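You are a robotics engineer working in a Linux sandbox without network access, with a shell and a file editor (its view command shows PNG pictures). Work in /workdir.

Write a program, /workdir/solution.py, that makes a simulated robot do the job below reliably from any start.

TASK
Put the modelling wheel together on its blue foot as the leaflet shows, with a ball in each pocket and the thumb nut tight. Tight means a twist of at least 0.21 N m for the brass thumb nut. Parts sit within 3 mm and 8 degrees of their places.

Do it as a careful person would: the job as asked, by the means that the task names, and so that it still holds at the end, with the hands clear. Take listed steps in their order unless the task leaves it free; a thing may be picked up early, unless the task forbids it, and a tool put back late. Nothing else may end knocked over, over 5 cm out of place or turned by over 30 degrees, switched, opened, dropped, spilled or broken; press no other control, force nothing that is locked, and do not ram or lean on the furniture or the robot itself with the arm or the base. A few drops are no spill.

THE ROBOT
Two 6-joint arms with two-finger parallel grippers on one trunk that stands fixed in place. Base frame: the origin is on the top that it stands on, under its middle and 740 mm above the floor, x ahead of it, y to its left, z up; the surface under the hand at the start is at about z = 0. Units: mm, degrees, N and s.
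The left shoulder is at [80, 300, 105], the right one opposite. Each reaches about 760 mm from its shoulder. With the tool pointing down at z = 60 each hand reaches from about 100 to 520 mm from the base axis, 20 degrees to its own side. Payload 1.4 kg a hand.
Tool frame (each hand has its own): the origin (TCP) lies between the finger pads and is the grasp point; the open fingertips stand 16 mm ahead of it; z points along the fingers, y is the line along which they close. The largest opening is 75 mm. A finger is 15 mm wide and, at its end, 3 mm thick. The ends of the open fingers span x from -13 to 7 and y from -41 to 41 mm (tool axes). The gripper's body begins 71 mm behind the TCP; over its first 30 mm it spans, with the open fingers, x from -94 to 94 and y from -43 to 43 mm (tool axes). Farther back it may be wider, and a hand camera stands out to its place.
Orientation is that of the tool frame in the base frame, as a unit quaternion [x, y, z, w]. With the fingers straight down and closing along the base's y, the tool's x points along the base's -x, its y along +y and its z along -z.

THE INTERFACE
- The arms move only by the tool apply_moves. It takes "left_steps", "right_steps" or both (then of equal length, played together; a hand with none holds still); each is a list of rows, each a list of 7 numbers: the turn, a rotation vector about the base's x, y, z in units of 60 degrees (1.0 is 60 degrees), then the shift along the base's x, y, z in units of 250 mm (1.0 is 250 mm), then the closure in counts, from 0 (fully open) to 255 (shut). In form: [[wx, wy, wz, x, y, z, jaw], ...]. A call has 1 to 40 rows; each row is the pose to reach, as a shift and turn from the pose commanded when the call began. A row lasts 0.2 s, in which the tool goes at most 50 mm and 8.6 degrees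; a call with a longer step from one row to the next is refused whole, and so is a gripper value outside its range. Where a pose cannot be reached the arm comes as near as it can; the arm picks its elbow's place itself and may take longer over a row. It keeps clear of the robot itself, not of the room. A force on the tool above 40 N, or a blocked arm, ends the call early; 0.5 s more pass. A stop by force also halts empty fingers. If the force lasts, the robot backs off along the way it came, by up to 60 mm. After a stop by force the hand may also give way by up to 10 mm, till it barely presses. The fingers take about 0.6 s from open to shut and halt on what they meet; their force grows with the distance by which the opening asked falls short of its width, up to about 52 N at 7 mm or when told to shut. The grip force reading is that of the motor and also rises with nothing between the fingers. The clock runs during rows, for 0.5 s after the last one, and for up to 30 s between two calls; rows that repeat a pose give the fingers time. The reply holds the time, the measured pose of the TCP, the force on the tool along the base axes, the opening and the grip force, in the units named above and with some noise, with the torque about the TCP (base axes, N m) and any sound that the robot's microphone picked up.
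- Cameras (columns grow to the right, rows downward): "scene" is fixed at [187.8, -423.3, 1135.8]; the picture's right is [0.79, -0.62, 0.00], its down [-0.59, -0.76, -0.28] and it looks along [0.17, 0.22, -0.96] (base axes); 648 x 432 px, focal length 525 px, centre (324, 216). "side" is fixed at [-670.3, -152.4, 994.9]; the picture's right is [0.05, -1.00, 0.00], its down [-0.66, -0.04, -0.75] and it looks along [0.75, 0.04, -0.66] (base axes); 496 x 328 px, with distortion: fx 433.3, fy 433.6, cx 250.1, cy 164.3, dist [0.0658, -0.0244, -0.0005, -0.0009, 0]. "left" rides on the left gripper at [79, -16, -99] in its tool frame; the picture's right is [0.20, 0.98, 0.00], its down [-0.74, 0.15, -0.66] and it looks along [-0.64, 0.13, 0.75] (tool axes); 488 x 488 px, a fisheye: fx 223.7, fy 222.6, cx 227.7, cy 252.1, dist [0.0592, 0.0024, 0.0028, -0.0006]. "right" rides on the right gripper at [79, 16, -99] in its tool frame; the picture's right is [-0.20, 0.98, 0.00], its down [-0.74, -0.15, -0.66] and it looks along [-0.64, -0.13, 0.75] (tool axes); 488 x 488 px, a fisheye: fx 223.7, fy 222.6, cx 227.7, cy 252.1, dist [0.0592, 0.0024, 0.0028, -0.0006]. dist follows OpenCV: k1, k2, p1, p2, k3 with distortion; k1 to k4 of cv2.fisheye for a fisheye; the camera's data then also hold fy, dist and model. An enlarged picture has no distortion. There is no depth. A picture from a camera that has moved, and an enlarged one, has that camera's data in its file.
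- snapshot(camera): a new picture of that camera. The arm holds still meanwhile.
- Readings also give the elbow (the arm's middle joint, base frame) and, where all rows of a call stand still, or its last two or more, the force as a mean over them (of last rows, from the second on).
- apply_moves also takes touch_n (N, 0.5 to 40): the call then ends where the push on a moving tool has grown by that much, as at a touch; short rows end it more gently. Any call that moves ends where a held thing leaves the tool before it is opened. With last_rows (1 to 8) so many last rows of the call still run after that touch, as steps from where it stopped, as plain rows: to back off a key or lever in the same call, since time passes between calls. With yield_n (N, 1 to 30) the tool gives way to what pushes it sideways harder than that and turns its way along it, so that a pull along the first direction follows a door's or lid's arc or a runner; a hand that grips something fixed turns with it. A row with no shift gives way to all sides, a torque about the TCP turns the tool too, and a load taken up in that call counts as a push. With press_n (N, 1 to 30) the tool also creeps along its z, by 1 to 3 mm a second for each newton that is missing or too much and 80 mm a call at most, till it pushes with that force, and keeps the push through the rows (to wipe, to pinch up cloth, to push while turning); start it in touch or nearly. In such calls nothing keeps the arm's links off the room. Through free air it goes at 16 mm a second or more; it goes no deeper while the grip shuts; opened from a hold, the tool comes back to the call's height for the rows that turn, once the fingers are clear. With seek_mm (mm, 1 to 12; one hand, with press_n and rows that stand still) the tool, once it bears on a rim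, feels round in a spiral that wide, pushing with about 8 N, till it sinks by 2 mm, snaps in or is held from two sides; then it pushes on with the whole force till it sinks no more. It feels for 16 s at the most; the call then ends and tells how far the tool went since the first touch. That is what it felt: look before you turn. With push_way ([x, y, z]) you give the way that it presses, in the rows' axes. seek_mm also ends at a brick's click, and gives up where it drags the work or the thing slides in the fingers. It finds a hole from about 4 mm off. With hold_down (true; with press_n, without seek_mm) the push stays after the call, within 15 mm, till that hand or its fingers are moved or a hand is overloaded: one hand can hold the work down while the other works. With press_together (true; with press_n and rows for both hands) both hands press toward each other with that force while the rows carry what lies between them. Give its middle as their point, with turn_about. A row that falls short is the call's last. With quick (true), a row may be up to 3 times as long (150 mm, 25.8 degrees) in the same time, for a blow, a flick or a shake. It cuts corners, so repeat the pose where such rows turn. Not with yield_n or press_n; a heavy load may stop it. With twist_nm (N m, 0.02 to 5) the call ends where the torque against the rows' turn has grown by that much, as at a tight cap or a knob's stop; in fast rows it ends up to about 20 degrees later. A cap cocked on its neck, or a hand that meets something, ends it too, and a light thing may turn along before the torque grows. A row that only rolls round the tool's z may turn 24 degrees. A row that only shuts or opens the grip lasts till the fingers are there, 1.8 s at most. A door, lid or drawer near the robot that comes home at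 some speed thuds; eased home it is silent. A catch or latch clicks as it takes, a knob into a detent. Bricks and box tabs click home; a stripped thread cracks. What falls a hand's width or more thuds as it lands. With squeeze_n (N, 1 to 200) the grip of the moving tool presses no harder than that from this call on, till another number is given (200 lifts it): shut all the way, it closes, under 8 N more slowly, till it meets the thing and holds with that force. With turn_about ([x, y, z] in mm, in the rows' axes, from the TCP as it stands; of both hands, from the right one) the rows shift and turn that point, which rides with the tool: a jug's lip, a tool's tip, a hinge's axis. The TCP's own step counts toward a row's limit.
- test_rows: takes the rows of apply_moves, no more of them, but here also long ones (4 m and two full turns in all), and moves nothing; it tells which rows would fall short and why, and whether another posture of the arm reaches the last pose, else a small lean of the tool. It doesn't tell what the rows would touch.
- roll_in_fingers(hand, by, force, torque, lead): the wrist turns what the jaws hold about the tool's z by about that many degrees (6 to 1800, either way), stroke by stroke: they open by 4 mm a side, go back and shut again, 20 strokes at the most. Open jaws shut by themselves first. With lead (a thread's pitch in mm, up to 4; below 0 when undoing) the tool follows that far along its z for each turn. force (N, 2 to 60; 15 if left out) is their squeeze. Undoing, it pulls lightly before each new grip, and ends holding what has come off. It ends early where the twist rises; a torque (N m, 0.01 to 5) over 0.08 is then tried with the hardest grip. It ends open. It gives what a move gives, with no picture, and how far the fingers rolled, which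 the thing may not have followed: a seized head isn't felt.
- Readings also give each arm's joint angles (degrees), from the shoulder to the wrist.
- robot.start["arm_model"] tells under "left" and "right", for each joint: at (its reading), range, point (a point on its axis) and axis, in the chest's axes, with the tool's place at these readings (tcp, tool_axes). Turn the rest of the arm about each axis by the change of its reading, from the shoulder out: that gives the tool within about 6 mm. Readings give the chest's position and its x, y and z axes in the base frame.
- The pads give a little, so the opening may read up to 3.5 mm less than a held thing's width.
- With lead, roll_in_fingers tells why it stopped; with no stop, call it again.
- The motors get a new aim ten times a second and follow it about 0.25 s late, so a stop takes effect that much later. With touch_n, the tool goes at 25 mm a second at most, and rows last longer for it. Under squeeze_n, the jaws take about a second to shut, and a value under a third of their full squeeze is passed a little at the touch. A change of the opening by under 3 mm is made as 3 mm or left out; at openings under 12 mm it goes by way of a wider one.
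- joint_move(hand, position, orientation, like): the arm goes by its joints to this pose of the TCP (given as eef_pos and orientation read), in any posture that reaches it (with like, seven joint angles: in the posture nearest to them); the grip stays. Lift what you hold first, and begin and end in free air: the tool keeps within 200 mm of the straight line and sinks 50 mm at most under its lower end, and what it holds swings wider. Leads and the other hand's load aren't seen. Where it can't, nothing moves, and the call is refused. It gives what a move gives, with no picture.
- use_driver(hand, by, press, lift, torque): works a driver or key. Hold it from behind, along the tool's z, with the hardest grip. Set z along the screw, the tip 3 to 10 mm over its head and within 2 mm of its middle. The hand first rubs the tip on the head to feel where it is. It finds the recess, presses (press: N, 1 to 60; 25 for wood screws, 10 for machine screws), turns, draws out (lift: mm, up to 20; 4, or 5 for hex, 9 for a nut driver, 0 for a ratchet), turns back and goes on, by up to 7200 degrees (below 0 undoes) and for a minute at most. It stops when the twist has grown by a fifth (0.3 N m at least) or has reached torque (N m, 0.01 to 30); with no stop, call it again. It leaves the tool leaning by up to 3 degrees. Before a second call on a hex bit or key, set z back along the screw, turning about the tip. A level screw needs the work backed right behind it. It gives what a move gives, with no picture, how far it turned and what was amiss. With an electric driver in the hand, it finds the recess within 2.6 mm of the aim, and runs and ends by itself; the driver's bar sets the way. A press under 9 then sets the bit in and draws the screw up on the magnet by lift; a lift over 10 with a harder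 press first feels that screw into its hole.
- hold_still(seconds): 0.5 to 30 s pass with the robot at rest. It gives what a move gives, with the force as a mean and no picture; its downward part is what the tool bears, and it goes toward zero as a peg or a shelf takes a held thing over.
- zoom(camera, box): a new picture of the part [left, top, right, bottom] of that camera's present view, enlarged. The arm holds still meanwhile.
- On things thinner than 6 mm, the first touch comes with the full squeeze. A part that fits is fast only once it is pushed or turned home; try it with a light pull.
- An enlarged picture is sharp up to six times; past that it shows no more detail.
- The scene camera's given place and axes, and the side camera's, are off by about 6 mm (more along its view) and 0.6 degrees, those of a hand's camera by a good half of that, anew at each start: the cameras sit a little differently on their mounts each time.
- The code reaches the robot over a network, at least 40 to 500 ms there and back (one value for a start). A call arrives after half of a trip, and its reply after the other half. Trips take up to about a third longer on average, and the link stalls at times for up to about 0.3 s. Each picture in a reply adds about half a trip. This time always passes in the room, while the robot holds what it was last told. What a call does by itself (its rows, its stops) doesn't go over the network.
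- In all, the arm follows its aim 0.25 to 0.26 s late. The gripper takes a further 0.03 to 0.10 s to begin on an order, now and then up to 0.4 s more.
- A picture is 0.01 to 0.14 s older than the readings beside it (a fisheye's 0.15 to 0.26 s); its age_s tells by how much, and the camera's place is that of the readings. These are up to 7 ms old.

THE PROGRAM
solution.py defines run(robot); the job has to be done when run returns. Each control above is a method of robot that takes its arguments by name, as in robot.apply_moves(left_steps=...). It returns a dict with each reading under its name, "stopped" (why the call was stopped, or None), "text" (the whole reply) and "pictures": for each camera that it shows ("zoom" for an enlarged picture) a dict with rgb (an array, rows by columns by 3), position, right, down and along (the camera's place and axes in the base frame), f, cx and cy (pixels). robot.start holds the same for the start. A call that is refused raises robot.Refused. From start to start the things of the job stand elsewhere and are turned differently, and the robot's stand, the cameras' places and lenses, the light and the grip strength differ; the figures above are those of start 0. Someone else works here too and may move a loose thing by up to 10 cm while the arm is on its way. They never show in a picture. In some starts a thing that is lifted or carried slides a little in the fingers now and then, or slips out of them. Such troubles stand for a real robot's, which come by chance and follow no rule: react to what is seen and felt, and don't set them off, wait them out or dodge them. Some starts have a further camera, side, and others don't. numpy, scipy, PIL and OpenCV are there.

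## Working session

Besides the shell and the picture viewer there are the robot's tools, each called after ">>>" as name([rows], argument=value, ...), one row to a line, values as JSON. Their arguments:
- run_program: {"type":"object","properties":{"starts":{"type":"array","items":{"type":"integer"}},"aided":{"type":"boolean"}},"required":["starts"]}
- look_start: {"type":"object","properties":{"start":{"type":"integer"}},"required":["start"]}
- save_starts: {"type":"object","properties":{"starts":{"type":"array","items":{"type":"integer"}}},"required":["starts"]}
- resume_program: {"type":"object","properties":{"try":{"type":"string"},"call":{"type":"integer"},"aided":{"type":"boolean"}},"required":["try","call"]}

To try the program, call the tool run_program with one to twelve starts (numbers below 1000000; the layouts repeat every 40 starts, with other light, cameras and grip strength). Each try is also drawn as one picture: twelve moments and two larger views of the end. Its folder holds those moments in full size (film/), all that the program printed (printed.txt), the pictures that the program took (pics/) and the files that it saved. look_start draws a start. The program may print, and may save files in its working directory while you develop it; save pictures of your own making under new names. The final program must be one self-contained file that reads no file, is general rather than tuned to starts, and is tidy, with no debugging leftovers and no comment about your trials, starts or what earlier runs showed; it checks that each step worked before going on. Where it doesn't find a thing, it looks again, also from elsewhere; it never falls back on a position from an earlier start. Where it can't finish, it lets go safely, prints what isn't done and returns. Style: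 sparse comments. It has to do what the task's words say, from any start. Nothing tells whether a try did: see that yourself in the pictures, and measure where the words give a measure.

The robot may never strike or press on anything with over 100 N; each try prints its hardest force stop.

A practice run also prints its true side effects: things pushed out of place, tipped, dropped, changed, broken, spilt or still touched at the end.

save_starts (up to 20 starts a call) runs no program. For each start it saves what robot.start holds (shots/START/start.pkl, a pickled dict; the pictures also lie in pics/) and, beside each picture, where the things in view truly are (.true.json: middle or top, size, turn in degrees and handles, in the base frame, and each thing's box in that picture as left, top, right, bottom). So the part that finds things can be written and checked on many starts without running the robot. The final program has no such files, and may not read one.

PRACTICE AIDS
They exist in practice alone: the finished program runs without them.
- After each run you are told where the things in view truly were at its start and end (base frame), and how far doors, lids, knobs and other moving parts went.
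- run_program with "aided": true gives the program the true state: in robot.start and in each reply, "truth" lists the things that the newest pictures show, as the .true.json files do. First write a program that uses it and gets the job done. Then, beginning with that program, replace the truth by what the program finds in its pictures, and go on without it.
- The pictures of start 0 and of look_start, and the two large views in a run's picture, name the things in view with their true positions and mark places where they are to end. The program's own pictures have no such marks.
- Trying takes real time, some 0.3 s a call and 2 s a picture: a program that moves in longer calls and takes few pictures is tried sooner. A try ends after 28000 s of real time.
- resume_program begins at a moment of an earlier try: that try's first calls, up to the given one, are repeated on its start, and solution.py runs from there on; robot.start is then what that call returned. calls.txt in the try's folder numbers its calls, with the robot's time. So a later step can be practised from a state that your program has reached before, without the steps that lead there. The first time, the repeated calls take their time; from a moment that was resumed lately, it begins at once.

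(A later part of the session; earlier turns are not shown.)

```bash
cd /workdir; for s in 10 7 11 6; do echo "== $s"; grep "PLAN ball\|TROUBLE\|note scene ball\|note side ball" runs/023_start$s/log.txt | sed 's/seen.*mark/mark/; s/local.*//; s/np.int64//' | cut -c1-130 | awk 'NR>6 && NR<26'; done
```

```text
== 10
[59] PLAN ball [399.7 -74.1  -0. ] right 0.19 (0, 8) 36 [ 33.1  35.   -8.8 -35.1  -0.7   3.8] cpu 2.23
[76] PLAN ball [415.2 -30.5  -0. ] right 0.29 (0, 8) 36 [ 36.5  44.3 -24.6 -28.7  -0.3   7.1] cpu 2.19
[97] PLAN ball [475.7 -42.9  -0. ] right 1.03 (0, 16) 36 [ 31.4  46.6 -28.4 -35.3  -0.6   2.1] cpu 2.35
[104] TROUBLE the fingers did not get down to the ball
[113] note scene ball q 0.88 mark [253.  -12.5   0. ] 
[114] note scene ball q 0.54 mark [154.8 -90.7  -0. ] 
[115] note scene ball q 0.79 mark [118.3 -51.   -0. ] 
[116] note scene ball q 0.73 mark [476.9 -41.3  -0.5] 
[117] PLAN ball [476.8 -41.4  -0.5] right 2.09 (0, 16) 36 [ 31.   49.1 -33.  -28.8 -12.  -42.1] cpu 2.63
[134] PLAN ball [252.7 -12.7  -0. ] none cpu 9.07
[134] TROUBLE there is no way to take the ball 2
[143] note scene ball q 0.94 mark [252.9 -12.6   0. ] 
[144] note scene ball q 0.85 mark [155.2 -90.3  -0.1] 
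[145] note scene ball q 0.83 mark [118.3 -51.   -0. ] 
[146] PLAN ball [252.8 -12.7  -0. ] none cpu 8.92
[146] TROUBLE there is no way to take the ball 2
[153] note scene ball q 0.94 mark [253.  -12.6  -0. ] 
[154] note scene ball q 0.85 mark [155.5 -90.1  -0. ] 
[155] note scene ball q 0.77 mark [118.4 -51.   -0. ] 
== 7
[61] PLAN ball [221.   50.8  -0. ] right 0.09 (0, 8) 36 [ 64.4  29.2  -0.4 -38.    0.5   7.2] cpu 2.3
[80] PLAN ball [ 315.9 -212.2    0. ] right 0.36 (0, (-8)) 36 [ 17.5  21.8  14.5 -28.6  -0.    4.9] cpu 3.02
[98] PLAN ball [189.5 104.2   0. ] right 0.76 (0, 8) 36 [ 71.8  37.5 -14.  -32.8  -0.7  -0.6] cpu 2.72
[115] PLAN ball [478.1  45.5   0. ] right 2.48 (0, 32) 36 [ 34.3  54.1 -39.9 -34.5 -26.2 -48.6] cpu 2.41
[135] PLAN ball [462.2 232.6  14. ] left 4.44 (0, 8) 36 [ -9.7  35.  -11.6 -31.6   0.9   5.2] cpu 3.69
[153] PLAN ball [447.8 230.    0. ] none cpu 5.48
[153] TROUBLE there is no way to take the ball 2
[162] note scene ball q 0.88 mark [467.2 234.4   0.4] 
[163] note scene ball q 0.79 mark [249.6 312.    0. ] 
[165] PLAN ball [467.3 234.4   0.4] none cpu 4.7
[165] TROUBLE there is no way to take the ball 2
[171] note scene ball q 0.92 mark [468.8 233.7   0.4] 
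[172] note scene ball q 0.77 mark [250.9 310.9   0. ] 
[174] PLAN ball [468.8 233.7   0.5] none cpu 4.13
[174] TROUBLE there is no way to take the ball 2
[180] note scene ball q 0.62 mark [469.  233.    0.4] 
[181] note scene ball q 0.81 mark [251.2 310.3   0.1] 
[183] PLAN ball [468.9 233.    0.4] none cpu 4.0
[183] TROUBLE there is no way to take the ball 2
== 11
[58] PLAN ball [366.  -62.6   0. ] right 0.29 (0, 8) 36 [ 36.8  32.8  -5.3 -36.1  -2.1  -4.5] cpu 2.83
[74] PLAN ball [ 204.9 -156.7    0. ] right 0.49 (0, (-8)) 36 [ 42.5  10.4  29.5 -32.4  -0.7   1. ] cpu 3.07
[90] PLAN ball [281.2 -47.2  14. ] right 0.84 (0, 8) 36 [ 46.6  20.3   9.7 -38.8  -0.9   5.3] cpu 3.22
[107] PLAN ball [121.1 -66.7   0. ] right 1.3 (0, (-8)) 36 [ 72.7  15.8  21.8 -30.7  -1.    1. ] cpu 3.78
[124] PLAN ball [160.  65.  14.] right 1.79 (0, 8) 36 [ 72.6  27.8  -1.9 -35.2  -1.7   1.3] cpu 3.65
[140] PLAN ball [174.1 118.9   0.9] none cpu 8.48
[140] TROUBLE there is no way to take the ball 2
[149] note scene ball q 0.65 mark [183.1 122.2   0. ] 
[150] PLAN ball [183.4 122.4   0. ] none cpu 7.73
[150] TROUBLE there is no way to take the ball 2
[157] note scene ball q 0.73 mark [184.3 123.6   0. ] 
[158] PLAN ball [184.4 123.7   0. ] none cpu 6.54
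[158] TROUBLE there is no way to take the ball 2
[165] note scene ball q 0.71 mark [184.7 124.1   0. ] 
[166] PLAN ball [184.8 124.2   0. ] none cpu 6.54
[166] TROUBLE there is no way to take the ball 2
[173] note scene ball q 0.71 mark [185.  124.4   0. ] 
[174] PLAN ball [185.  124.4   0. ] none cpu 6.85
[174] TROUBLE there is no way to take the ball 2
== 6
[35] TROUBLE the cage is not where it was
[41] note scene ball q 0.75 mark [228.5  -1.9   0. ] 
[43] note scene ball q 0.81 mark [290.8 310.4   0.1] 
[45] note scene ball q 0.77 mark [225.5 104.3  -0. ] 
[46] note scene ball q 0.85 mark [ 450.8 -176.8   -0.1] 
[47] note scene ball q 0.56 mark [448.5 185.9  14. ] 
[48] note scene ball q 0.75 mark [510.3 -86.5  -0.1] 
[77] PLAN ball [ 450.2 -176.9   -0.1] right 0.23 (0, 8) 36 [ 17.   38.2 -12.9 -27.    1.2   2.9] cpu 2.5
[93] PLAN ball [228.3  -1.4   0. ] right 0.6 (0, 8) 36 [ 59.2  22.9  10.  -35.    0.5   0.1] cpu 3.04
[109] PLAN ball [510.1 -86.8  -0.1] right 1.01 (0, 24) 36 [ 24.6  42.9 -19.6 -41.1  -1.2  -4. ] cpu 1.98
[129] PLAN ball [225.6 104.9  -0. ] right 1.63 (0, 16) 36 [ 66.4  35.2  -9.  -36.4  -1.7  -7.3] cpu 2.92
[145] PLAN ball [448.9 186.2  14. ] right 3.19 (0, 44) 36 [ 51.6  55.6 -38.5 -55.4   5.5   6. ] cpu 3.04
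[152] TROUBLE the fingers did not get down to the ball
[161] note scene ball q 0.75 mark [289.2 311.6   0.1] 
[163] note scene ball q 0.5 mark [447.1 186.4  14. ] 
[164] PLAN ball [447.  186.4  14. ] left 4.86 (0, 8) 36 [-16.2  34.  -10.  -32.3   0.   -1.2] cpu 4.53
[179] PLAN ball [451.6 185.6  -0. ] none cpu 4.16
[179] TROUBLE there is no way to take the ball 2
[187] note scene ball q 0.77 mark [287.8 311.8   0.1] 
```

```bash
cd /workdir && wc -l src/*.py && cat build.sh && cat src/a_base.py src/d_world.py
```

```text
  171 src/a_base.py
  312 src/b_vision.py
  281 src/c_arm.py
  264 src/d_world.py
  286 src/e_rig.py
  177 src/f_plan.py
  428 src/g_job.py
 1919 total
#!/bin/bash
# build.sh exp/eN.py [runs/NNN_startS call]  -> solution.py (dev build, optionally with an embedded checkpoint)
cat src/*.py exp/debug.py > solution.py
if [ -n "$2" ]; then echo "CK_CALL = $3; CK = '$(base64 -w0 $2/ck_$3.pkl)'" >> solution.py; else echo "CK = None" >> solution.py; fi
cat $1 >> solution.py
import itertools

import cv2
import numpy as np
from scipy.spatial import ConvexHull

UP = np.array([0.0, 0.0, 1.0])
HANDS = ("right", "left")


class Trouble(Exception):
    """A step did not work; its weight tells how much of the program's patience that uses up."""

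    def __init__(self, text, weight=1):
        super().__init__(text)
        self.weight = weight


# ---------------------------------------------------------------- geometry

def unit(v):
    v = np.asarray(v, float)
    return v / (np.linalg.norm(v, axis=-1, keepdims=True) + 1e-12)


def norm(v):
    return float(np.linalg.norm(v))


def rot(vec):
    return cv2.Rodrigues(np.asarray(vec, float).reshape(3))[0]


def rotvec(R):
    w = np.array([R[2, 1] - R[1, 2], R[0, 2] - R[2, 0], R[1, 0] - R[0, 1]]) / 2
    c = (np.trace(R[:3, :3]) - 1) / 2
    if c < -0.9:
        return cv2.Rodrigues(np.ascontiguousarray(R[:3, :3]))[0].ravel()
    return unit(w) * np.arctan2(norm(w), c)


def turn(axis, degrees):
    return rot(np.eye(3)["xyz".index(axis)] * np.radians(degrees))


def swing(a, b):
    """The shortest rotation that takes direction a to direction b."""
    w = np.cross(unit(a), unit(b))
    return rot(unit(w) * np.arctan2(norm(w), unit(a) @ unit(b)))


def angle(a, b):
    return float(np.degrees(np.arccos(np.clip(unit(a) @ unit(b), -1, 1))))


def pose(p=(0, 0, 0), R=None):
    T = np.eye(4)
    T[:3, 3] = p
    if R is not None:
        T[:3, :3] = R
    return T


def inv(T):
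    return pose(-T[:3, :3].T @ T[:3, 3], T[:3, :3].T)


def apply(T, pts):
    return np.asarray(pts, float) @ T[:3, :3].T + T[:3, 3]


def shifted(T, d):
    return pose(T[:3, 3] + d, T[:3, :3])


def small(v):
    return pose(v[:3], rot(v[3:6]))


def between(A, B, t):
    w = rotvec(B[:3, :3] @ A[:3, :3].T)
    return pose(A[:3, 3] + t * (B[:3, 3] - A[:3, 3]), rot(t * w) @ A[:3, :3])


def apart(A, B):
    return norm(A[:3, 3] - B[:3, 3]), np.degrees(norm(rotvec(B[:3, :3] @ A[:3, :3].T)))


# ---------------------------------------------------------------- arm kinematics

MOUNT = {"right": np.array([60.0, -300.0, 0.0]), "left": np.array([60.0, 300.0, 0.0])}
LINKS = np.array([[0, 0, 0], [20, 0, 105], [0, 0, 264], [245, 0, 60], [0, 0, -74], [0, 0, 0]], float)
AXES = np.array([[0, 0, 1], [0, 1, 0], [0, 1, 0], [0, 1, 0], [-1, 0, 0], [0, 0, -1]], float)
DOWNWARD = np.diag([-1.0, 1.0, -1.0])
FLANGE = pose([-44, 0, -166.3], DOWNWARD)
LIMITS = np.radians([[-145, 145], [-80, 115], [-72, 82], [-175, -3], [-85, 85], [-116, 116]])


def frames(hand, q):
    T, out = pose(MOUNT[hand]), []
    for link, axis, a in zip(LINKS, AXES, q):
        T = T @ pose(link, rot(axis * a))
        out.append(T)
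    return out + [T @ FLANGE]


def fk(hand, q):
    return frames(hand, q)[-1]


def ik(hand, T):
    F = T @ inv(FLANGE)
    w = F[:3, 3] - MOUNT[hand]
    q1 = np.arctan2(w[1], w[0])
    R = rot([0, 0, -q1]) @ F[:3, :3]
    q5 = np.arcsin(np.clip(R[1, 2], -1, 1))
    q6 = -np.arctan2(R[1, 0], R[1, 1])
    lean = np.arctan2(R[0, 2], R[2, 2])
    x = np.hypot(w[0], w[1]) + 74 * np.sin(lean) - 20
    z = w[2] + 74 * np.cos(lean) - 105
    upper, fore, d = 264.0, np.hypot(245, 60), np.hypot(x, z)
    q2 = np.arctan2(x, z) - np.arccos(np.clip((upper ** 2 + d * d - fore ** 2) / (2 * upper * d), -1, 1))
    q3 = np.arccos(np.clip((d * d - upper ** 2 - fore ** 2) / (2 * upper * fore), -1, 1)) - np.arctan2(245, 60)
    return np.array([q1, q2, q3, lean - q2 - q3, q5, q6])


def slack(q):
    """Degrees left to each joint's nearer limit."""
    return np.degrees(np.minimum(q - LIMITS[:, 0], LIMITS[:, 1] - q))


def tool_axes(heading, lean=0.0, roll=0.0):
    """Fingers down, leaning outward toward the heading, then rolled about themselves."""
    return turn("z", heading) @ turn("y", -lean) @ turn("z", roll) @ DOWNWARD


def bearing(hand, p):
    return float(np.degrees(np.arctan2(p[1] - MOUNT[hand][1], p[0] - MOUNT[hand][0])))


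def read_pose(reply, hand):
    q = unit(reply[hand + "_orientation"])
    return pose(reply[hand + "_eef_pos"], rot(unit(q[:3]) * 2 * np.arctan2(norm(q[:3]), q[3])))


def camera_mount(hand):
    s = 1 if hand == "right" else -1
    right, along = unit([-0.2029 * s, 0.9792, 0]), unit([-0.6428, -0.1332 * s, 0.7544])
    down = unit(np.cross(along, right))
    return pose([79.1, 16.2 * s, -98.8], np.column_stack([right, down, np.cross(right, down)]))


def camera_pose(pic):
    u, _, vt = np.linalg.svd(np.column_stack([pic["right"], pic["down"], pic["along"]]))
    return pose(pic["position"], u @ vt)


def lens_pixels(pic, xy):
    """Pixels in a camera's plain picture for undistorted image-plane points."""
    x, y = np.asarray(xy, float).T
    r = np.hypot(x, y) + 1e-9
    k = pic.get("dist")
    if k is not None and pic.get("model") == "fisheye":
        t = np.arctan(r)
        g = t * (1 + k[0] * t ** 2 + k[1] * t ** 4 + k[2] * t ** 6 + k[3] * t ** 8) / r
        x, y = x * g, y * g
    elif k is not None:
        g = 1 + k[0] * r ** 2 + k[1] * r ** 4 + k[4] * r ** 6
        x, y = (x * g + 2 * k[2] * x * y + k[3] * (r * r + 2 * x * x),
                y * g + k[2] * (r * r + 2 * y * y) + 2 * k[3] * x * y)
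    return np.column_stack([pic["f"] * x + pic["cx"], pic.get("fy", pic["f"]) * y + pic["cy"]])


# ---------------------------------------------------------------- finding things by colour and shape

class Paint:
    """A thing's colour as ranges of red/green, blue/green and green, where it shows and where it must end."""

    def __init__(self, ranges, inside, outside, spins=(0,), lighter=9.0):
        self.ranges, self.inside, self.outside = np.array(ranges), np.vstack(inside), outside
        self.spins, self.lighter = spins, lighter

    def matches(self, rgb):
        r, g, b = np.moveaxis(rgb + 4, -1, 0)
        return np.all([(v > low) & (v < high) for v, (low, high) in zip((r / g, b / g, g), self.ranges)], 0)

    def goes_on(self, own, around):
        """The share of the surroundings that has this colour too and is not much lighter."""
        dark = around[..., 1] < self.lighter * np.median(own[..., 1], -1, keepdims=True)
        return np.mean(self.matches(around) & dark, -1)


BRASS = [(0.97, 2.6), (0, 0.52), (15, 300)]
PALE = [(0.85, 1.24), (0.71, 1.12), (90, 300)]
PAINTS = {
    "foot": Paint([(0.3, 0.9), (1.02, 2), (18, 230)], [ring(72, 12, 24)], ring(50, 22)),
    "cage": Paint(BRASS, [ring(27, 7), ring(56, 7)], ring(75, 7)),
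    "plate": Paint(PALE, [ring(35, 8), ring(58, 8)], ring(84, 8)),
    "top": Paint([(1.08, 1.7), (0.34, 0.64), (75, 250)], [ring(55, 12), ring(80, 12)], ring(108, 12)),
    "nut": Paint(BRASS, [ring(6, 12), ring(11, 12)], ring(24, 6)),
    "collar": Paint([(0.7, 1.3), (0.78, 1.4), (0, 100)], [ring(4, 9), ring(10, 9)], ring(23, 4), lighter=1.3),
    "ball": Paint([(0.88, 1.32), (0.7, 1.15), (50, 300)], [ring(2, 12), ring(4, 12)], ring(18, 10), lighter=0),
    "board": Paint([(0.75, 1.25), (0.8, 1.35), (30, 150)], [ring(50, 14), ring(100, 14), np.multiply(BOARD, 0.88)],
                   np.vstack([np.linspace(a, b, 5) for a, b, _ in outline(BOARD, 0)]) * 1.16, range(0, 90, 6)),
    "leaflet": Paint(PALE, [np.linspace([-190, y, z], [190, y, z], 9) for y, z in ((-88, 16), (-50, 88))],
                     np.vstack([np.linspace([-190, -118, 0], [190, -118, 0], 4), [[-235, -88, 16], [235, -88, 16]] * 2]),
                     range(-180, 1, 6)),
}
SMALL = ("ball", "collar", "nut")


def glints(view, p):
    """Where the picture has small white spots, much brighter than their surroundings."""
    size = 4 * int(np.clip(3.5 * view.density(p), 1, 30)) + 1
    if ("glints", size) not in view.cache:
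        pale = view.img.min(2)
        around = cv2.morphologyEx(view.img[..., 1], cv2.MORPH_OPEN, np.ones((size, size), np.uint8))
        bright = pale > np.clip(1.3 * around + 35, 135, 0.5 * around + 140)
        view.cache["glints", size] = np.float32(bright & (pale > 0.72 * view.img.max(2)))
    return view.cache["glints", size]


def silhouette(view, shape, T):
    """Pixels inside a small thing's outline, and in a band round it."""
    middle = apply(T, UP * shape.height / 2)
    rim = middle + ring(10, 0, 24) @ swing(UP, view.eye - middle).T if shape.sphere else shape.hulls(T)[0]
    centre, rays = view.px(middle), ring(1, 0, 32)[:, :2]
    sides = ConvexHull(view.px(rim) - centre).equations
    edge = rays / np.max(rays @ sides[:, :2].T / -sides[:, 2], axis=1, keepdims=True)
    bands = [np.vstack([centre + k * edge for k in ks]) for ks in (np.sqrt(np.linspace(0.02, 0.75, 12)), (1.25, 1.45))]
    return [uv[sample(view.free, uv) > 0.5] for uv in bands]


def printed(view, T):
    """How well the leaflet's page shows as one: facing the camera, with dark pictures, paler than the table."""
    page = np.linspace(np.linspace(PAGE[0], PAGE[1], 30), np.linspace(PAGE[3], PAGE[2], 30), 30)
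    facing = angle(apply(inv(T), view.eye), np.cross(page[0, 1] - page[0, 0], page[1, 0] - page[0, 0])) < 78
    edge = apply(T, [page[1], page[0] - [0, 15, 0]])
    paper, table = sample(view.img, view.px(edge))[:, view.shows(edge).all(0), 2]
    if not facing or len(paper) < 4:
        return 0.0
    dark = np.mean(view.colours(apply(T, page))[:, 2] < 0.6 * np.median(paper))
    return min(dark / 0.1, 1) * min(np.mean(paper > table + 20) / 0.9, 1)


def belief(view, thing, fit):
    """How well a fit looks like the thing, from 0 to 1."""
    shape, paint = thing.shape, PAINTS[thing.kind]
    if thing.kind == "leaflet":
        return fit.quality * printed(view, fit.T)
    if thing.kind not in SMALL:
        hidden = shape.hides(paint.inside, apply(inv(fit.T), view.eye))
        colours = view.colours(apply(fit.T, paint.inside[~hidden]))
        return fit.quality * min(fit.seen / 0.12, 1) * (paint.matches(colours).sum() >= 0.3 * len(colours))
    inside, outside = silhouette(view, shape, fit.T)
    if len(inside) < 80 or len(outside) < 10:
        return 0.0
    own, around = sample(view.img, inside), sample(view.img, outside)
    painted, close = paint.matches(own).mean(), view.density(fit.p) > 3
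    if not shape.sphere:
        colour = min(painted / (0.3 if close else 0.7), 1) * (1 - paint.goes_on(own, around))
        return (fit.quality + min(fit.sharpness / 0.6, 1)) / 2 * colour
    if close:
        dark, light = np.percentile(own[:, 1], [10, 90]) + 8
        return min(fit.quality + 0.2, 1) * min((light / dark - 1) / 1.5, 1)
    glint = sample(glints(view, fit.p), inside).mean()
    plain = np.mean(np.abs(np.log((around[:, 1] + 8) / (np.median(around[:, 1]) + 8))) < 0.35)
    return np.minimum([fit.quality + 0.3, painted / 0.55, glint / 0.04, plain / 0.7], 1).prod()


def read_pocket(view, T, centre):
    """For a pocket of the cage at T: 0 if the race's dark track shows through, 1 if a ball glints, else -1."""
    eye, mouth = apply(inv(T), view.eye), centre + spread(8.6, 0.6) + 7 * UP
    P = mouth + (mouth - eye) * 7 / (eye[2] - 7)
    seen = view.shows(apply(T, P)) & ~Shape(16, 68, 1, solids=[(16, 0, 19), (7, 0, 68)]).hides(mouth, eye)
    race = P[seen & (np.linalg.norm((P + mouth)[:, :2] / 2 - centre[:2], axis=1) < 8.6)]
    if len(race) < 0.4 * len(P):
        return -1
    xy = (race - centre)[:, :2]
    shading = np.linalg.qr(np.column_stack([np.ones(len(xy)), xy, xy * xy, xy.prod(1)]))[0]
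    tracks = np.clip(np.abs(np.linalg.norm(race, axis=1) - np.linspace(43, 45, 5)[:, None]), 1.25, 2.75)
    patterns = np.vstack([np.log(view.colours(apply(T, race)).mean(1) + 10), tracks])
    grey, *tracks = unit(patterns - patterns @ shading @ shading.T)
    likeness = np.max(tracks @ grey)
    dull, bright = np.percentile(view.colours(apply(T, P[seen])).min(1) + 10, [65, 98])
    if likeness > 0.75 or seen.mean() > 0.9 and bright < 1.25 * dull:
        return 0
    return 1 if seen.mean() > 0.8 and likeness < 0.62 and bright > 1.6 * dull else -1


def tilted(shape, p, heading, tilt):
    """A disc resting on its rim at the height of p, with its top turned toward the heading."""
    R = turn("z", heading) @ turn("y", tilt)
    middle = p + UP * (shape.radius * np.sin(np.radians(tilt)) + shape.height / 2 * R[2, 2])
    return pose(middle - R[:, 2] * shape.height / 2, R)


def tilt_of(T):
    return angle(T[:3, 2], UP)


def upright(T, z):
    return pose([T[0, 3], T[1, 3], z], swing(T[:3, 2], UP) @ T[:3, :3])


def examine(view, thing, floors, span, thorough=True, may_lean=True):
    """Belief in, and fit of, a thing near its rough pose: lying flat or, where that fits badly, tilted."""
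    shape = thing.shape
    spins = {"cage": range(-30, 30, 6), "leaflet": range(-6, 7, 2),
             "board": [a + b for a in range(0, 360, 90) for b in range(-4, 5, 2)]}.get(thing.kind, [0])

    def best(poses, wobble):
        guesses = [T @ pose(R=turn("z", a)) for T in poses for a in spins]
        sigma = [span, span, 2 + wobble / 5, wobble, wobble, 8]
        fits = search(view, shape, guesses, spread(span, shape.grain), sigma, 4 if wobble < 1 else 8, thorough)[:8]
        return max(((belief(view, thing, fit), fit) for fit in fits), key=lambda m: m[0] * m[1].seen ** 0.2,
                   default=(0.0, None))

    flat = best([upright(thing.T, z) for z in floors], 0.01 if shape.sphere else 0.7)
    if flat[0] > 0.85 or not may_lean or thing.kind not in ("cage", "plate", "collar", "nut"):
        return flat
    tilts = (25, 50, 70, 90) if thing.kind in SMALL else (13,)
    p = np.r_[thing.middle[:2], min(floors)]
    leaning = best([tilted(shape, p, a, t) for a in range(0, 360, 24) for t in tilts], 10)
    return leaning if leaning[0] > flat[0] + 0.06 else flat


def detect(view, kind, spots, most):
    """Things of a kind on or near the spots, as (belief, fit)."""
    shape, paint = SHAPES[kind], PAINTS[kind]
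    spots = spots[view.shows(spots)] if kind in SMALL else spots
    if len(spots) == 0:
        return []

    def score(spin):
        inner, outer = (view.px(spots[:, None] + P @ turn("z", spin).T) for P in (paint.inside, paint.outside))
        own = sample(view.img, inner)
        hit = sample(glints(view, spots.mean(0)), inner) if shape.sphere else paint.matches(own)
        same = np.maximum(paint.goes_on(own, sample(view.img, outer)), 0.6 - 0.6 * sample(view.free, outer).mean(1))
        return np.where(sample(view.free, inner) > 0.5, hit, 0.4 * (kind not in SMALL)).mean(1) - same

    scores = np.array([score(spin) for spin in paint.spins])
    found = []
    for _ in range(max(most, len(paint.spins))):
        a, i = np.unravel_index(scores.argmax(), scores.shape)
        if scores[a, i] < 0.15:
            break
        scores[max(a - 1, 0):a + 2, np.linalg.norm(spots - spots[i], axis=1) < min(shape.radius + 6, 80)] = 0
        guess = Thing(kind, pose(spots[i], turn("z", paint.spins[a])))
        found.append(examine(view, guess, [spots[i, 2]], max(7 + shape.radius / 6, shape.radius - 120), False))
    whole = 0.8 if kind in SMALL else 0.3
    return [(sure, fit) for sure, fit in found if sure > 0.45 and fit.seen > whole]


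# ---------------------------------------------------------------- what stands on the table

class Thing:
    def __init__(self, kind, T, finder=None):
        self.kind, self.shape, self.T, self.finder, self.mark = kind, SHAPES[kind], T, finder, None

    @property
    def p(self):
        return self.T[:3, 3]

    @property
    def middle(self):
        return apply(self.T, UP * self.shape.height / 2)

    def room(self, P, r=0.0, steep=1.0):
        return self.shape.room(apply(inv(self.T), P), r, steep)


POST = [(np.zeros(3), 35 * UP, 58), (35 * UP, 85 * UP, 46), (70 * UP, np.array([-240.0, 0, 780]), 28)]
PLINTH = Shape(112, 68, 1, corners=list(itertools.product((-38, 38), (-105, 105), (-1, 68))))


def capsule_room(P, r, capsules):
    gaps = []
    for a, b, radius in capsules:
        t = np.clip((P - a) @ (b - a) / ((b - a) @ (b - a) + 1e-9), 0, 1)
        gaps.append(np.linalg.norm(P - a - t[..., None] * (b - a), axis=-1) - radius - r)
    return np.min(gaps, 0)


def trunk_room(P, r=0.0):
    """Room left to the camera post and the arms' plinths."""
    return np.min([capsule_room(P, r, POST)] + [PLINTH.room(P - mount, r) for mount in MOUNT.values()], 0)


def beads(capsules):
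    """Capsules as rows of balls: their middles and radii."""
    return np.vstack([np.linspace(a, b, 6) for a, b, _ in capsules]), np.repeat([c[2] for c in capsules], 6)


class World:
    """The things that have been found and are not in a hand."""

    def __init__(self):
        self.things, self.wall = [], None

    def all(self, kind):
        return [thing for thing in self.things if thing.kind == kind]

    def one(self, kind):
        return next(iter(self.all(kind)), None)

    def floor(self, P, kind):
        """Height of what a thing of this kind would lie on at the points."""
        P = np.asarray(P, float)
        z = np.zeros(P.shape[:-1])
        for thing in self.things:
            Q = apply(inv(thing.T), P)
            if thing.kind == "board" and kind not in ("foot", "board", "leaflet"):
                z = np.maximum(z, 14 * np.all(np.abs(Q[..., :2]) - 3 < BOARD[2][:2], -1))
            for r, _, top, *_ in thing.shape.solids if kind in SMALL else ():
                z = np.maximum(z, (thing.p[2] + top) * (r > 50) * (np.linalg.norm(Q[..., :2], axis=-1) < r))
        return z

    def right_way_up(self, thing, T):
        """Both faces of a ring look alike; one that has toppled off the board has its top turned away from it."""
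        hint = unit(T[:3, 3] - self.one("board").p) if thing.finder else thing.T[:3, 2]
        likely = 2 * UP + hint + 0.3 * thing.T[:3, 2]
        return T if T[:3, 2] @ likely > 0 else T @ thing.shape.flip

    def open_table(self, P):
        free = capsule_room(P, 0, POST[:1] + [(p, p, 42) for p in MOUNT.values()]) > 0
        for leaflet in self.all("leaflet"):
            free &= (leaflet.room(P + UP) > 0) & (apply(inv(leaflet.T), P)[:, 1] < 80)
        return free

    def spots(self, kind, centre, span):
        """Places round the centre where a thing of this kind could lie."""
        P = centre * np.array([1, 1, 0]) + spread(span, np.clip(SHAPES[kind].radius / 5, 2.5, 16))
        P[:, 2] = self.floor(P, kind)
        return P[self.open_table(P)]
```

```bash
cd /workdir && cat src/e_rig.py
```

```text
# ---------------------------------------------------------------- moving and looking

CLEAR = 16.0
BENCH = np.array([330.0, -40.0, 0.0])


def folded(arm, heading, reach=200, lean=8):
    """Joints of an arm that is drawn in, above everything on the table."""
    return ik(arm.name, pose(MOUNT[arm.name] + turn("z", heading) @ [reach, 0, 150 + lean], tool_axes(heading, lean)))


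def within_limits(q):
    return np.clip(q, LIMITS[:, 0] + 0.02, LIMITS[:, 1] - 0.02)


def capsule_hull(a, b, r):
    ball = np.vstack([ring(1.05, 0, 8), ring(0.75, 0.75, 8), ring(0.75, -0.75, 8)]) * (r + 8)
    return np.vstack([a + ball, b + ball])


def mileage(arm, qs, mm_per_degree):
    tools = [fk(arm.name, q) for q in qs]
    steps = [apart(A, B) for A, B in zip(tools, tools[1:])]
    return np.cumsum([0] + [max(mm, degrees * mm_per_degree, 1e-3) for mm, degrees in steps])


def along(qs, at, where):
    return np.column_stack([np.interp(where, at, joint) for joint in np.transpose(qs)])


class Rig:
    """Both arms and all cameras, moving and looking among the things of the world."""

    def __init__(self, robot):
        self.link, self.world, self.sightings = Link(robot), World(), []
        self.arms = [Arm(self.link, hand) for hand in HANDS]
        self.cameras = [Camera(self.link, name) for name in ("scene", "side") if name in robot.start["pictures"]]
        self.known_arms, self.mirages, self.random = [], [], np.random.default_rng(0)

    def other(self, arm):
        return self.arms[arm is self.arms[0]]

    def room(self, arm, qs, opening, load=None, steep=1.0, alone=False):
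        """Room left in each posture (rows) to each obstacle (columns); alone, the other arm is only its base.
        The robot keeps clear of itself by its readings, so its own parts count both as read and as they are."""
        hand, other, body = arm.hand_points(opening, load), self.other(arm), []
        for chain in (Arm.frames_as_read, Arm.frames):
            P, own, neighbour = [], [], other.capsules(chain(other, other.q))[:1 if alone else None]
            for F in (chain(arm, q) for q in qs):
                capsules = arm.capsules(F)
                middles, radii = beads(capsules[2:])
                P.append(np.vstack([middles, apply(F[-1], hand)]))
                r = np.r_[radii, np.zeros(len(hand))]
                own.append(capsule_room(P[-1][18:], r[18:], capsules[:2]).min() - 5)
            P = np.array(P)
            body.append([own, trunk_room(P, r).min(1) - 2, capsule_room(P[:, 2::3], r[2::3], neighbour).min(1) - 15])
        gaps = [steep * (P[..., 2] - r)]
        gaps += [thing.room(P, r, steep) - 5 * (thing.kind == "leaflet") for thing in self.world.things]
        if self.world.wall:
            gaps.append(self.world.wall[1] - P @ self.world.wall[0] - r)
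        return np.column_stack([*np.min(body, 0)] + [gap.min(1) for gap in gaps])

    def detours(self, arm, start, goal):
        ends = [arm.frames(q)[-1] for q in (start, goal)]

        def raised(T, z):
            return within_limits(arm.joints(shifted(T, UP * max(z - T[2, 3], 0))))

        yield []
        top = max(T[2, 3] for T in ends)
        for z in (top, top + 25, top + 55, 175):
            yield [raised(T, z) for T in ends]
        high = [raised(T, 150) for T in ends]
        drawn = [np.r_[q[0], folded(arm, 0)[1:5], q[5]] for q in (start, goal)]
        for vias in (drawn[:1], drawn[1:], drawn):
            yield vias
            yield [high[0], *vias, high[1]]
        for _ in range(40):
            first, second = (within_limits(q + self.random.normal(0, [0.2, 0.25, 0.2, 0.2, 0.1, 0.5])) for q in high)
            yield [first, second]
            yield [first, *drawn, second]

    def route(self, arm, goal):
        """Joint postures from here to the goal that keep clear, or near the ends no less clear than these."""
        start, opening = arm.q, arm.opening
        first, last = self.room(arm, [start, goal], opening, arm.load()) - 2
        least, best = 8.0, None
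        for vias in self.detours(arm, start, goal):
            corners = [start, *vias, goal]
            at = mileage(arm, corners, 2)
            s = np.linspace(0, at[-1], 3 + int(at[-1] / 12))
            path = along(corners, at, s)
            needed = np.minimum(CLEAR, np.minimum(first + 0.12 * s[:, None], last + 0.12 * s[::-1, None]))
            lack = np.max(needed - self.room(arm, path, opening, arm.load()))
            if lack <= 0:
                return path
            if lack < least:
                least, best = lack, path
        if best is None:
            raise Trouble(f"no free way for the {arm.name} arm")
        return best

    def go(self, arm, goal, opening=None):
        path = self.route(arm, goal)
        pace = 26 if arm.held else 36
        at = mileage(arm, path, pace / 7)
        n = int(at[-1] / pace) + 4
        speed = np.minimum(np.minimum(np.arange(1, n + 1), np.arange(n, 0, -1)), 3)
        qs = along(path, at, np.r_[0, np.cumsum(speed), speed.sum()] * at[-1] / speed.sum())
        arm.play([fk(arm.name, q) for q in qs])
        if apart(fk(arm.name, arm.q), fk(arm.name, goal))[0] > 15:
            raise Trouble(f"the {arm.name} arm did not arrive")
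        if opening is not None and abs(opening - arm.opening) > 2:
            arm.open(opening)

    def covers(self, camera, but=None, q=None):
        """Hulls of what can hide things from a camera."""
        capsules, hulls = list(POST), []
        for arm in self.arms:
            if arm is camera:
                hulls += arm.covers(arm.frames(arm.q if q is None else q)[-1], arm.held is not but)
            else:
                hulls += arm.covers(arm.tool)
                capsules += arm.capsules(arm.frames(arm.q))
        if camera in self.cameras:
            hulls += [capsule_hull(*capsule) for capsule in capsules]
        return hulls

    def park(self, arm):
        """Draw an arm in and turn it away from the bench, to where it hides least from the scene camera."""
        eye, bench = self.cameras[0].eye()[:3, 3], BENCH + spread(340, 40)
        rays = bench + np.linspace(0, 0.6, 16)[:, None, None] * (eye - bench)

        def cost(heading):
            q = folded(arm, heading)
            hidden = np.mean(capsule_room(rays, 10, arm.capsules(arm.frames(q))).min(0) < 0)
            tight = max(CLEAR - self.room(arm, [q], 75, arm.load()).min(), 0)
            return hidden + tight - min(abs(heading - bearing(arm.name, BENCH)), 110) / 600

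        q = folded(arm, min(range(-120, 121, 20), key=cost))
        if np.abs(q - arm.q).max() > 0.1:
            self.go(arm, q)

    def note(self, camera, view, thing, fit, floors):
        """Take a fit into the calibration; gives the thing's pose as this picture has it."""
        if thing.kind in ("collar", "nut"):
            fit.T = self.world.right_way_up(thing, fit.T)
        floor = min(floors, key=lambda z: abs(z - fit.p[2]))
        flat = tilt_of(fit.T) < 4 and abs(fit.p[2] - floor) < 5 or thing.kind in ("foot", "board", "leaflet")
        depth = 1.5 if thing.shape.sphere else 0.3
        fresh = Mark(upright(fit.T, floor), [99, 99, depth, 0.15, 0.15, 30]) if flat else Mark(fit.T, [99] * 6)
        same = flat and thing.mark and np.allclose(thing.mark.sigma, fresh.sigma)
        sighting = Sighting(camera, view, fit, thing.shape.radius, thing.mark if same else fresh)
        self.sightings.append(sighting)
        adjust(self.sightings)
        if apart(sighting.T, sighting.mark.T)[0] > (8 if camera in self.cameras else 4):
            sighting.mark = fresh
            adjust(self.sightings)
        thing.mark = sighting.mark
        for known in [thing, *self.world.things]:
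            known.T = known.mark.T if known.mark else known.T
        view.C = camera.eye()
        if not flat:
            return sighting.T
        wobble = 0.01 if thing.shape.sphere else 0.25
        return refine(view, thing.shape, sighting.T, [9, 9, depth + 0.5, wobble, wobble, 8],
                      upright(sighting.T, floor), 1.0).T

    def look(self, camera, thing, span=12):
        """Measure a thing anew; None if it is not where it was."""
        view = camera.view(np.vstack(thing.shape.hulls(thing.T, span + 10)), self.covers(camera))
        floors = np.unique(self.world.floor(thing.middle + spread(20, 10), thing.kind).round())
        sure, fit = examine(view, thing, floors, span)
        return self.note(camera, view, thing, fit, floors) if sure > 0.6 else None

    def sees(self, camera, thing, q=None):
        """The share of a thing's edges that a camera would see."""
        edges = apply(thing.T, thing.shape.edges(apply(inv(thing.T), camera.eye(q)[:3, 3]))[0])
        return camera.would_show(edges, self.covers(camera, q=q), q).mean()

    def get_to_know(self, arm):
        """Calibrate an arm by looking at the wheel's foot from postures that differ widely."""
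        if arm in self.known_arms:
            return
        foot, postures = self.world.one("foot"), []
        toward = bearing(arm.name, foot.p)
        for _ in range(300):
            heading, reach, z, spin, pitch = self.random.uniform([-40, 190, 135, -90, -5], [40, 400, 190, 90, 35])
            p = MOUNT[arm.name] + turn("z", toward + heading) @ [reach, 0, z]
            q = ik(arm.name, pose(p, tool_axes(toward + heading + spin, pitch)))
            if (slack(q).min() > 3 and arm.frame(foot.p + ring(115), q)[1].all() and self.sees(arm, foot, q) > 0.85
                    and self.room(arm, [q], 75).min() > 28):
                postures.append(q)
        visited, fingers, seen = [], False, 0
        while postures and seen < 5 and len(visited) < 12:
            postures.sort(key=lambda q: min((norm((q - v) * [2, 2, 2, 2, 2, 1]) for v in visited),
                                            default=-norm(q[4:])))
            visited.append(postures.pop())
            self.go(arm, visited[-1])
            fingers = fingers or arm.find_fingers()
            view = arm.view(np.vstack(foot.shape.hulls(foot.T, 25 if seen else 55)), self.covers(arm))
            doubt = 1.5 if seen else 3.5
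            guesses = [pose(foot.p + UP * z, rot(w)) for z in (-3 * doubt, 0, 3 * doubt)
                       for w in np.radians(spread(2 * doubt, doubt))]
            fits = search(view, foot.shape, guesses, spread(18 * doubt, 2.5), [60, 60, 20, 5, 5, 5], 6)
            if fits and belief(view, foot, fits[0]) > 0.7:
                self.note(arm, view, foot, fits[0], [0])
                seen += 1
        if seen < 3 or not fingers:
            raise Trouble(f"the {arm.name} arm could not be calibrated")
        self.known_arms.append(arm)

    def sweep(self, camera, wanted, centre, span, least=0.69, atop=False):
        """Search a region with one camera, with atop also on top of the known things.
        wanted tells how many things of each kind should be known."""
        world = self.world
        for group, width in (([k for k in wanted if k not in SMALL], 900), ([k for k in wanted if k in SMALL], 185)):
            kinds = [kind for kind in group if len(world.all(kind)) < wanted[kind]]
            todo = centre * np.array([1, 1, 0]) + spread(span, 30)
            todo = todo[camera.would_show(todo, self.covers(camera)) & world.open_table(todo)]
            found = []
            while kinds and len(todo) > 2:
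                first = todo[np.linalg.norm(todo - centre, axis=1).argmin()]
                aim = todo[np.linalg.norm(todo - first, axis=1) < width].mean(0)
                others = [hull for thing in world.things if thing.kind != "board" and width < 900 and not atop
                          for hull in thing.shape.hulls(thing.T, 3) if camera.frame(hull)[1].any()]
                view = camera.view(aim + spread(width, width / 12), self.covers(camera) + others)
                done = view.shows(todo[:, None] + ring(30, 0, 4)).all(1)
                todo = todo[~done & (np.linalg.norm(todo - aim, axis=1) > width - 35)]
                for kind in kinds:
                    for sure, fit in detect(view, kind, world.spots(kind, centre, span), 12 if kind == "ball" else 6):
                        refuted = sum(t.kind == kind and t.finder is camera and norm(t.p - fit.p) < 20
                                      for t in self.mirages)
                        found.append((sure - 0.12 * refuted, kind, view, fit))
            for sure, kind, view, fit in sorted(found, key=lambda m: -m[0] * m[3].seen ** 0.4):
                thing = Thing(kind, fit.T, camera)
                crowded = any(t.kind != "board" and t.room(thing.middle) < 5 for t in world.things)
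                if sure > least and not crowded and len(world.all(kind)) < wanted[kind]:
                    self.note(camera, view, thing, fit, [float(world.floor(thing.middle, kind))])
                    world.things.append(thing)
        return all(len(world.all(kind)) >= count for kind, count in wanted.items())

    def find(self, wanted, centre, span):
        """Search until the wanted things are known: with the fixed cameras, then with the arms placed otherwise."""
        if self.sweep(self.cameras[0], wanted, centre, span):
            return True
        for camera in self.cameras[1:]:
            for thing in self.world.things:
                if thing.kind not in SMALL and camera.would_show(thing.p + ring(60), self.covers(camera)).all():
                    self.look(camera, thing, 35)
            if self.sweep(camera, wanted, centre, span):
                return True
        for offset in (0, -50, 50):
            for arm in sorted(self.arms, key=lambda arm: norm(centre - MOUNT[arm.name])):
                q = folded(arm, np.clip(bearing(arm.name, centre) + offset, -130, 130), 230, 20)
                if self.room(arm, [q], 75).min() < CLEAR or not self.world.wall:
                    continue
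                if self.world.one("foot"):
                    self.get_to_know(arm)
                self.go(arm, q, 75)
                if any(self.sweep(camera, wanted, centre, span) for camera in (self.cameras[0], arm)):
                    return True
                self.park(arm)
        return any(self.sweep(camera, wanted, centre, span, 0.5) for camera in self.cameras)

    def review(self, thing):
        """Check with the scene camera that a thing has not been moved, and follow it if it has."""
        scene, world = self.cameras[0], self.world
        if self.sees(scene, thing) < 0.6 or self.look(scene, thing) is not None:
            return
        if thing.kind == "foot":
            self.look(scene, thing, 120)
            return
        wanted = {thing.kind: len(world.all(thing.kind))}
        world.things.remove(thing)
        if not self.sweep(scene, wanted, thing.p, 140):
            world.things.append(thing)

    def find_wall(self, starts):
        """The leaflet stands with its back to the wall, which lies beyond where the arms have been."""
        leaflet = self.world.one("leaflet")
        normal = leaflet.T[:3, 1]
        bodies = [beads(arm.capsules(arm.frames(q))) for arm, q in zip(self.arms, starts)]
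        self.world.wall = normal, max(leaflet.p @ normal + 100, *(np.max(P @ normal + r) + 5 for P, r in bodies))
```

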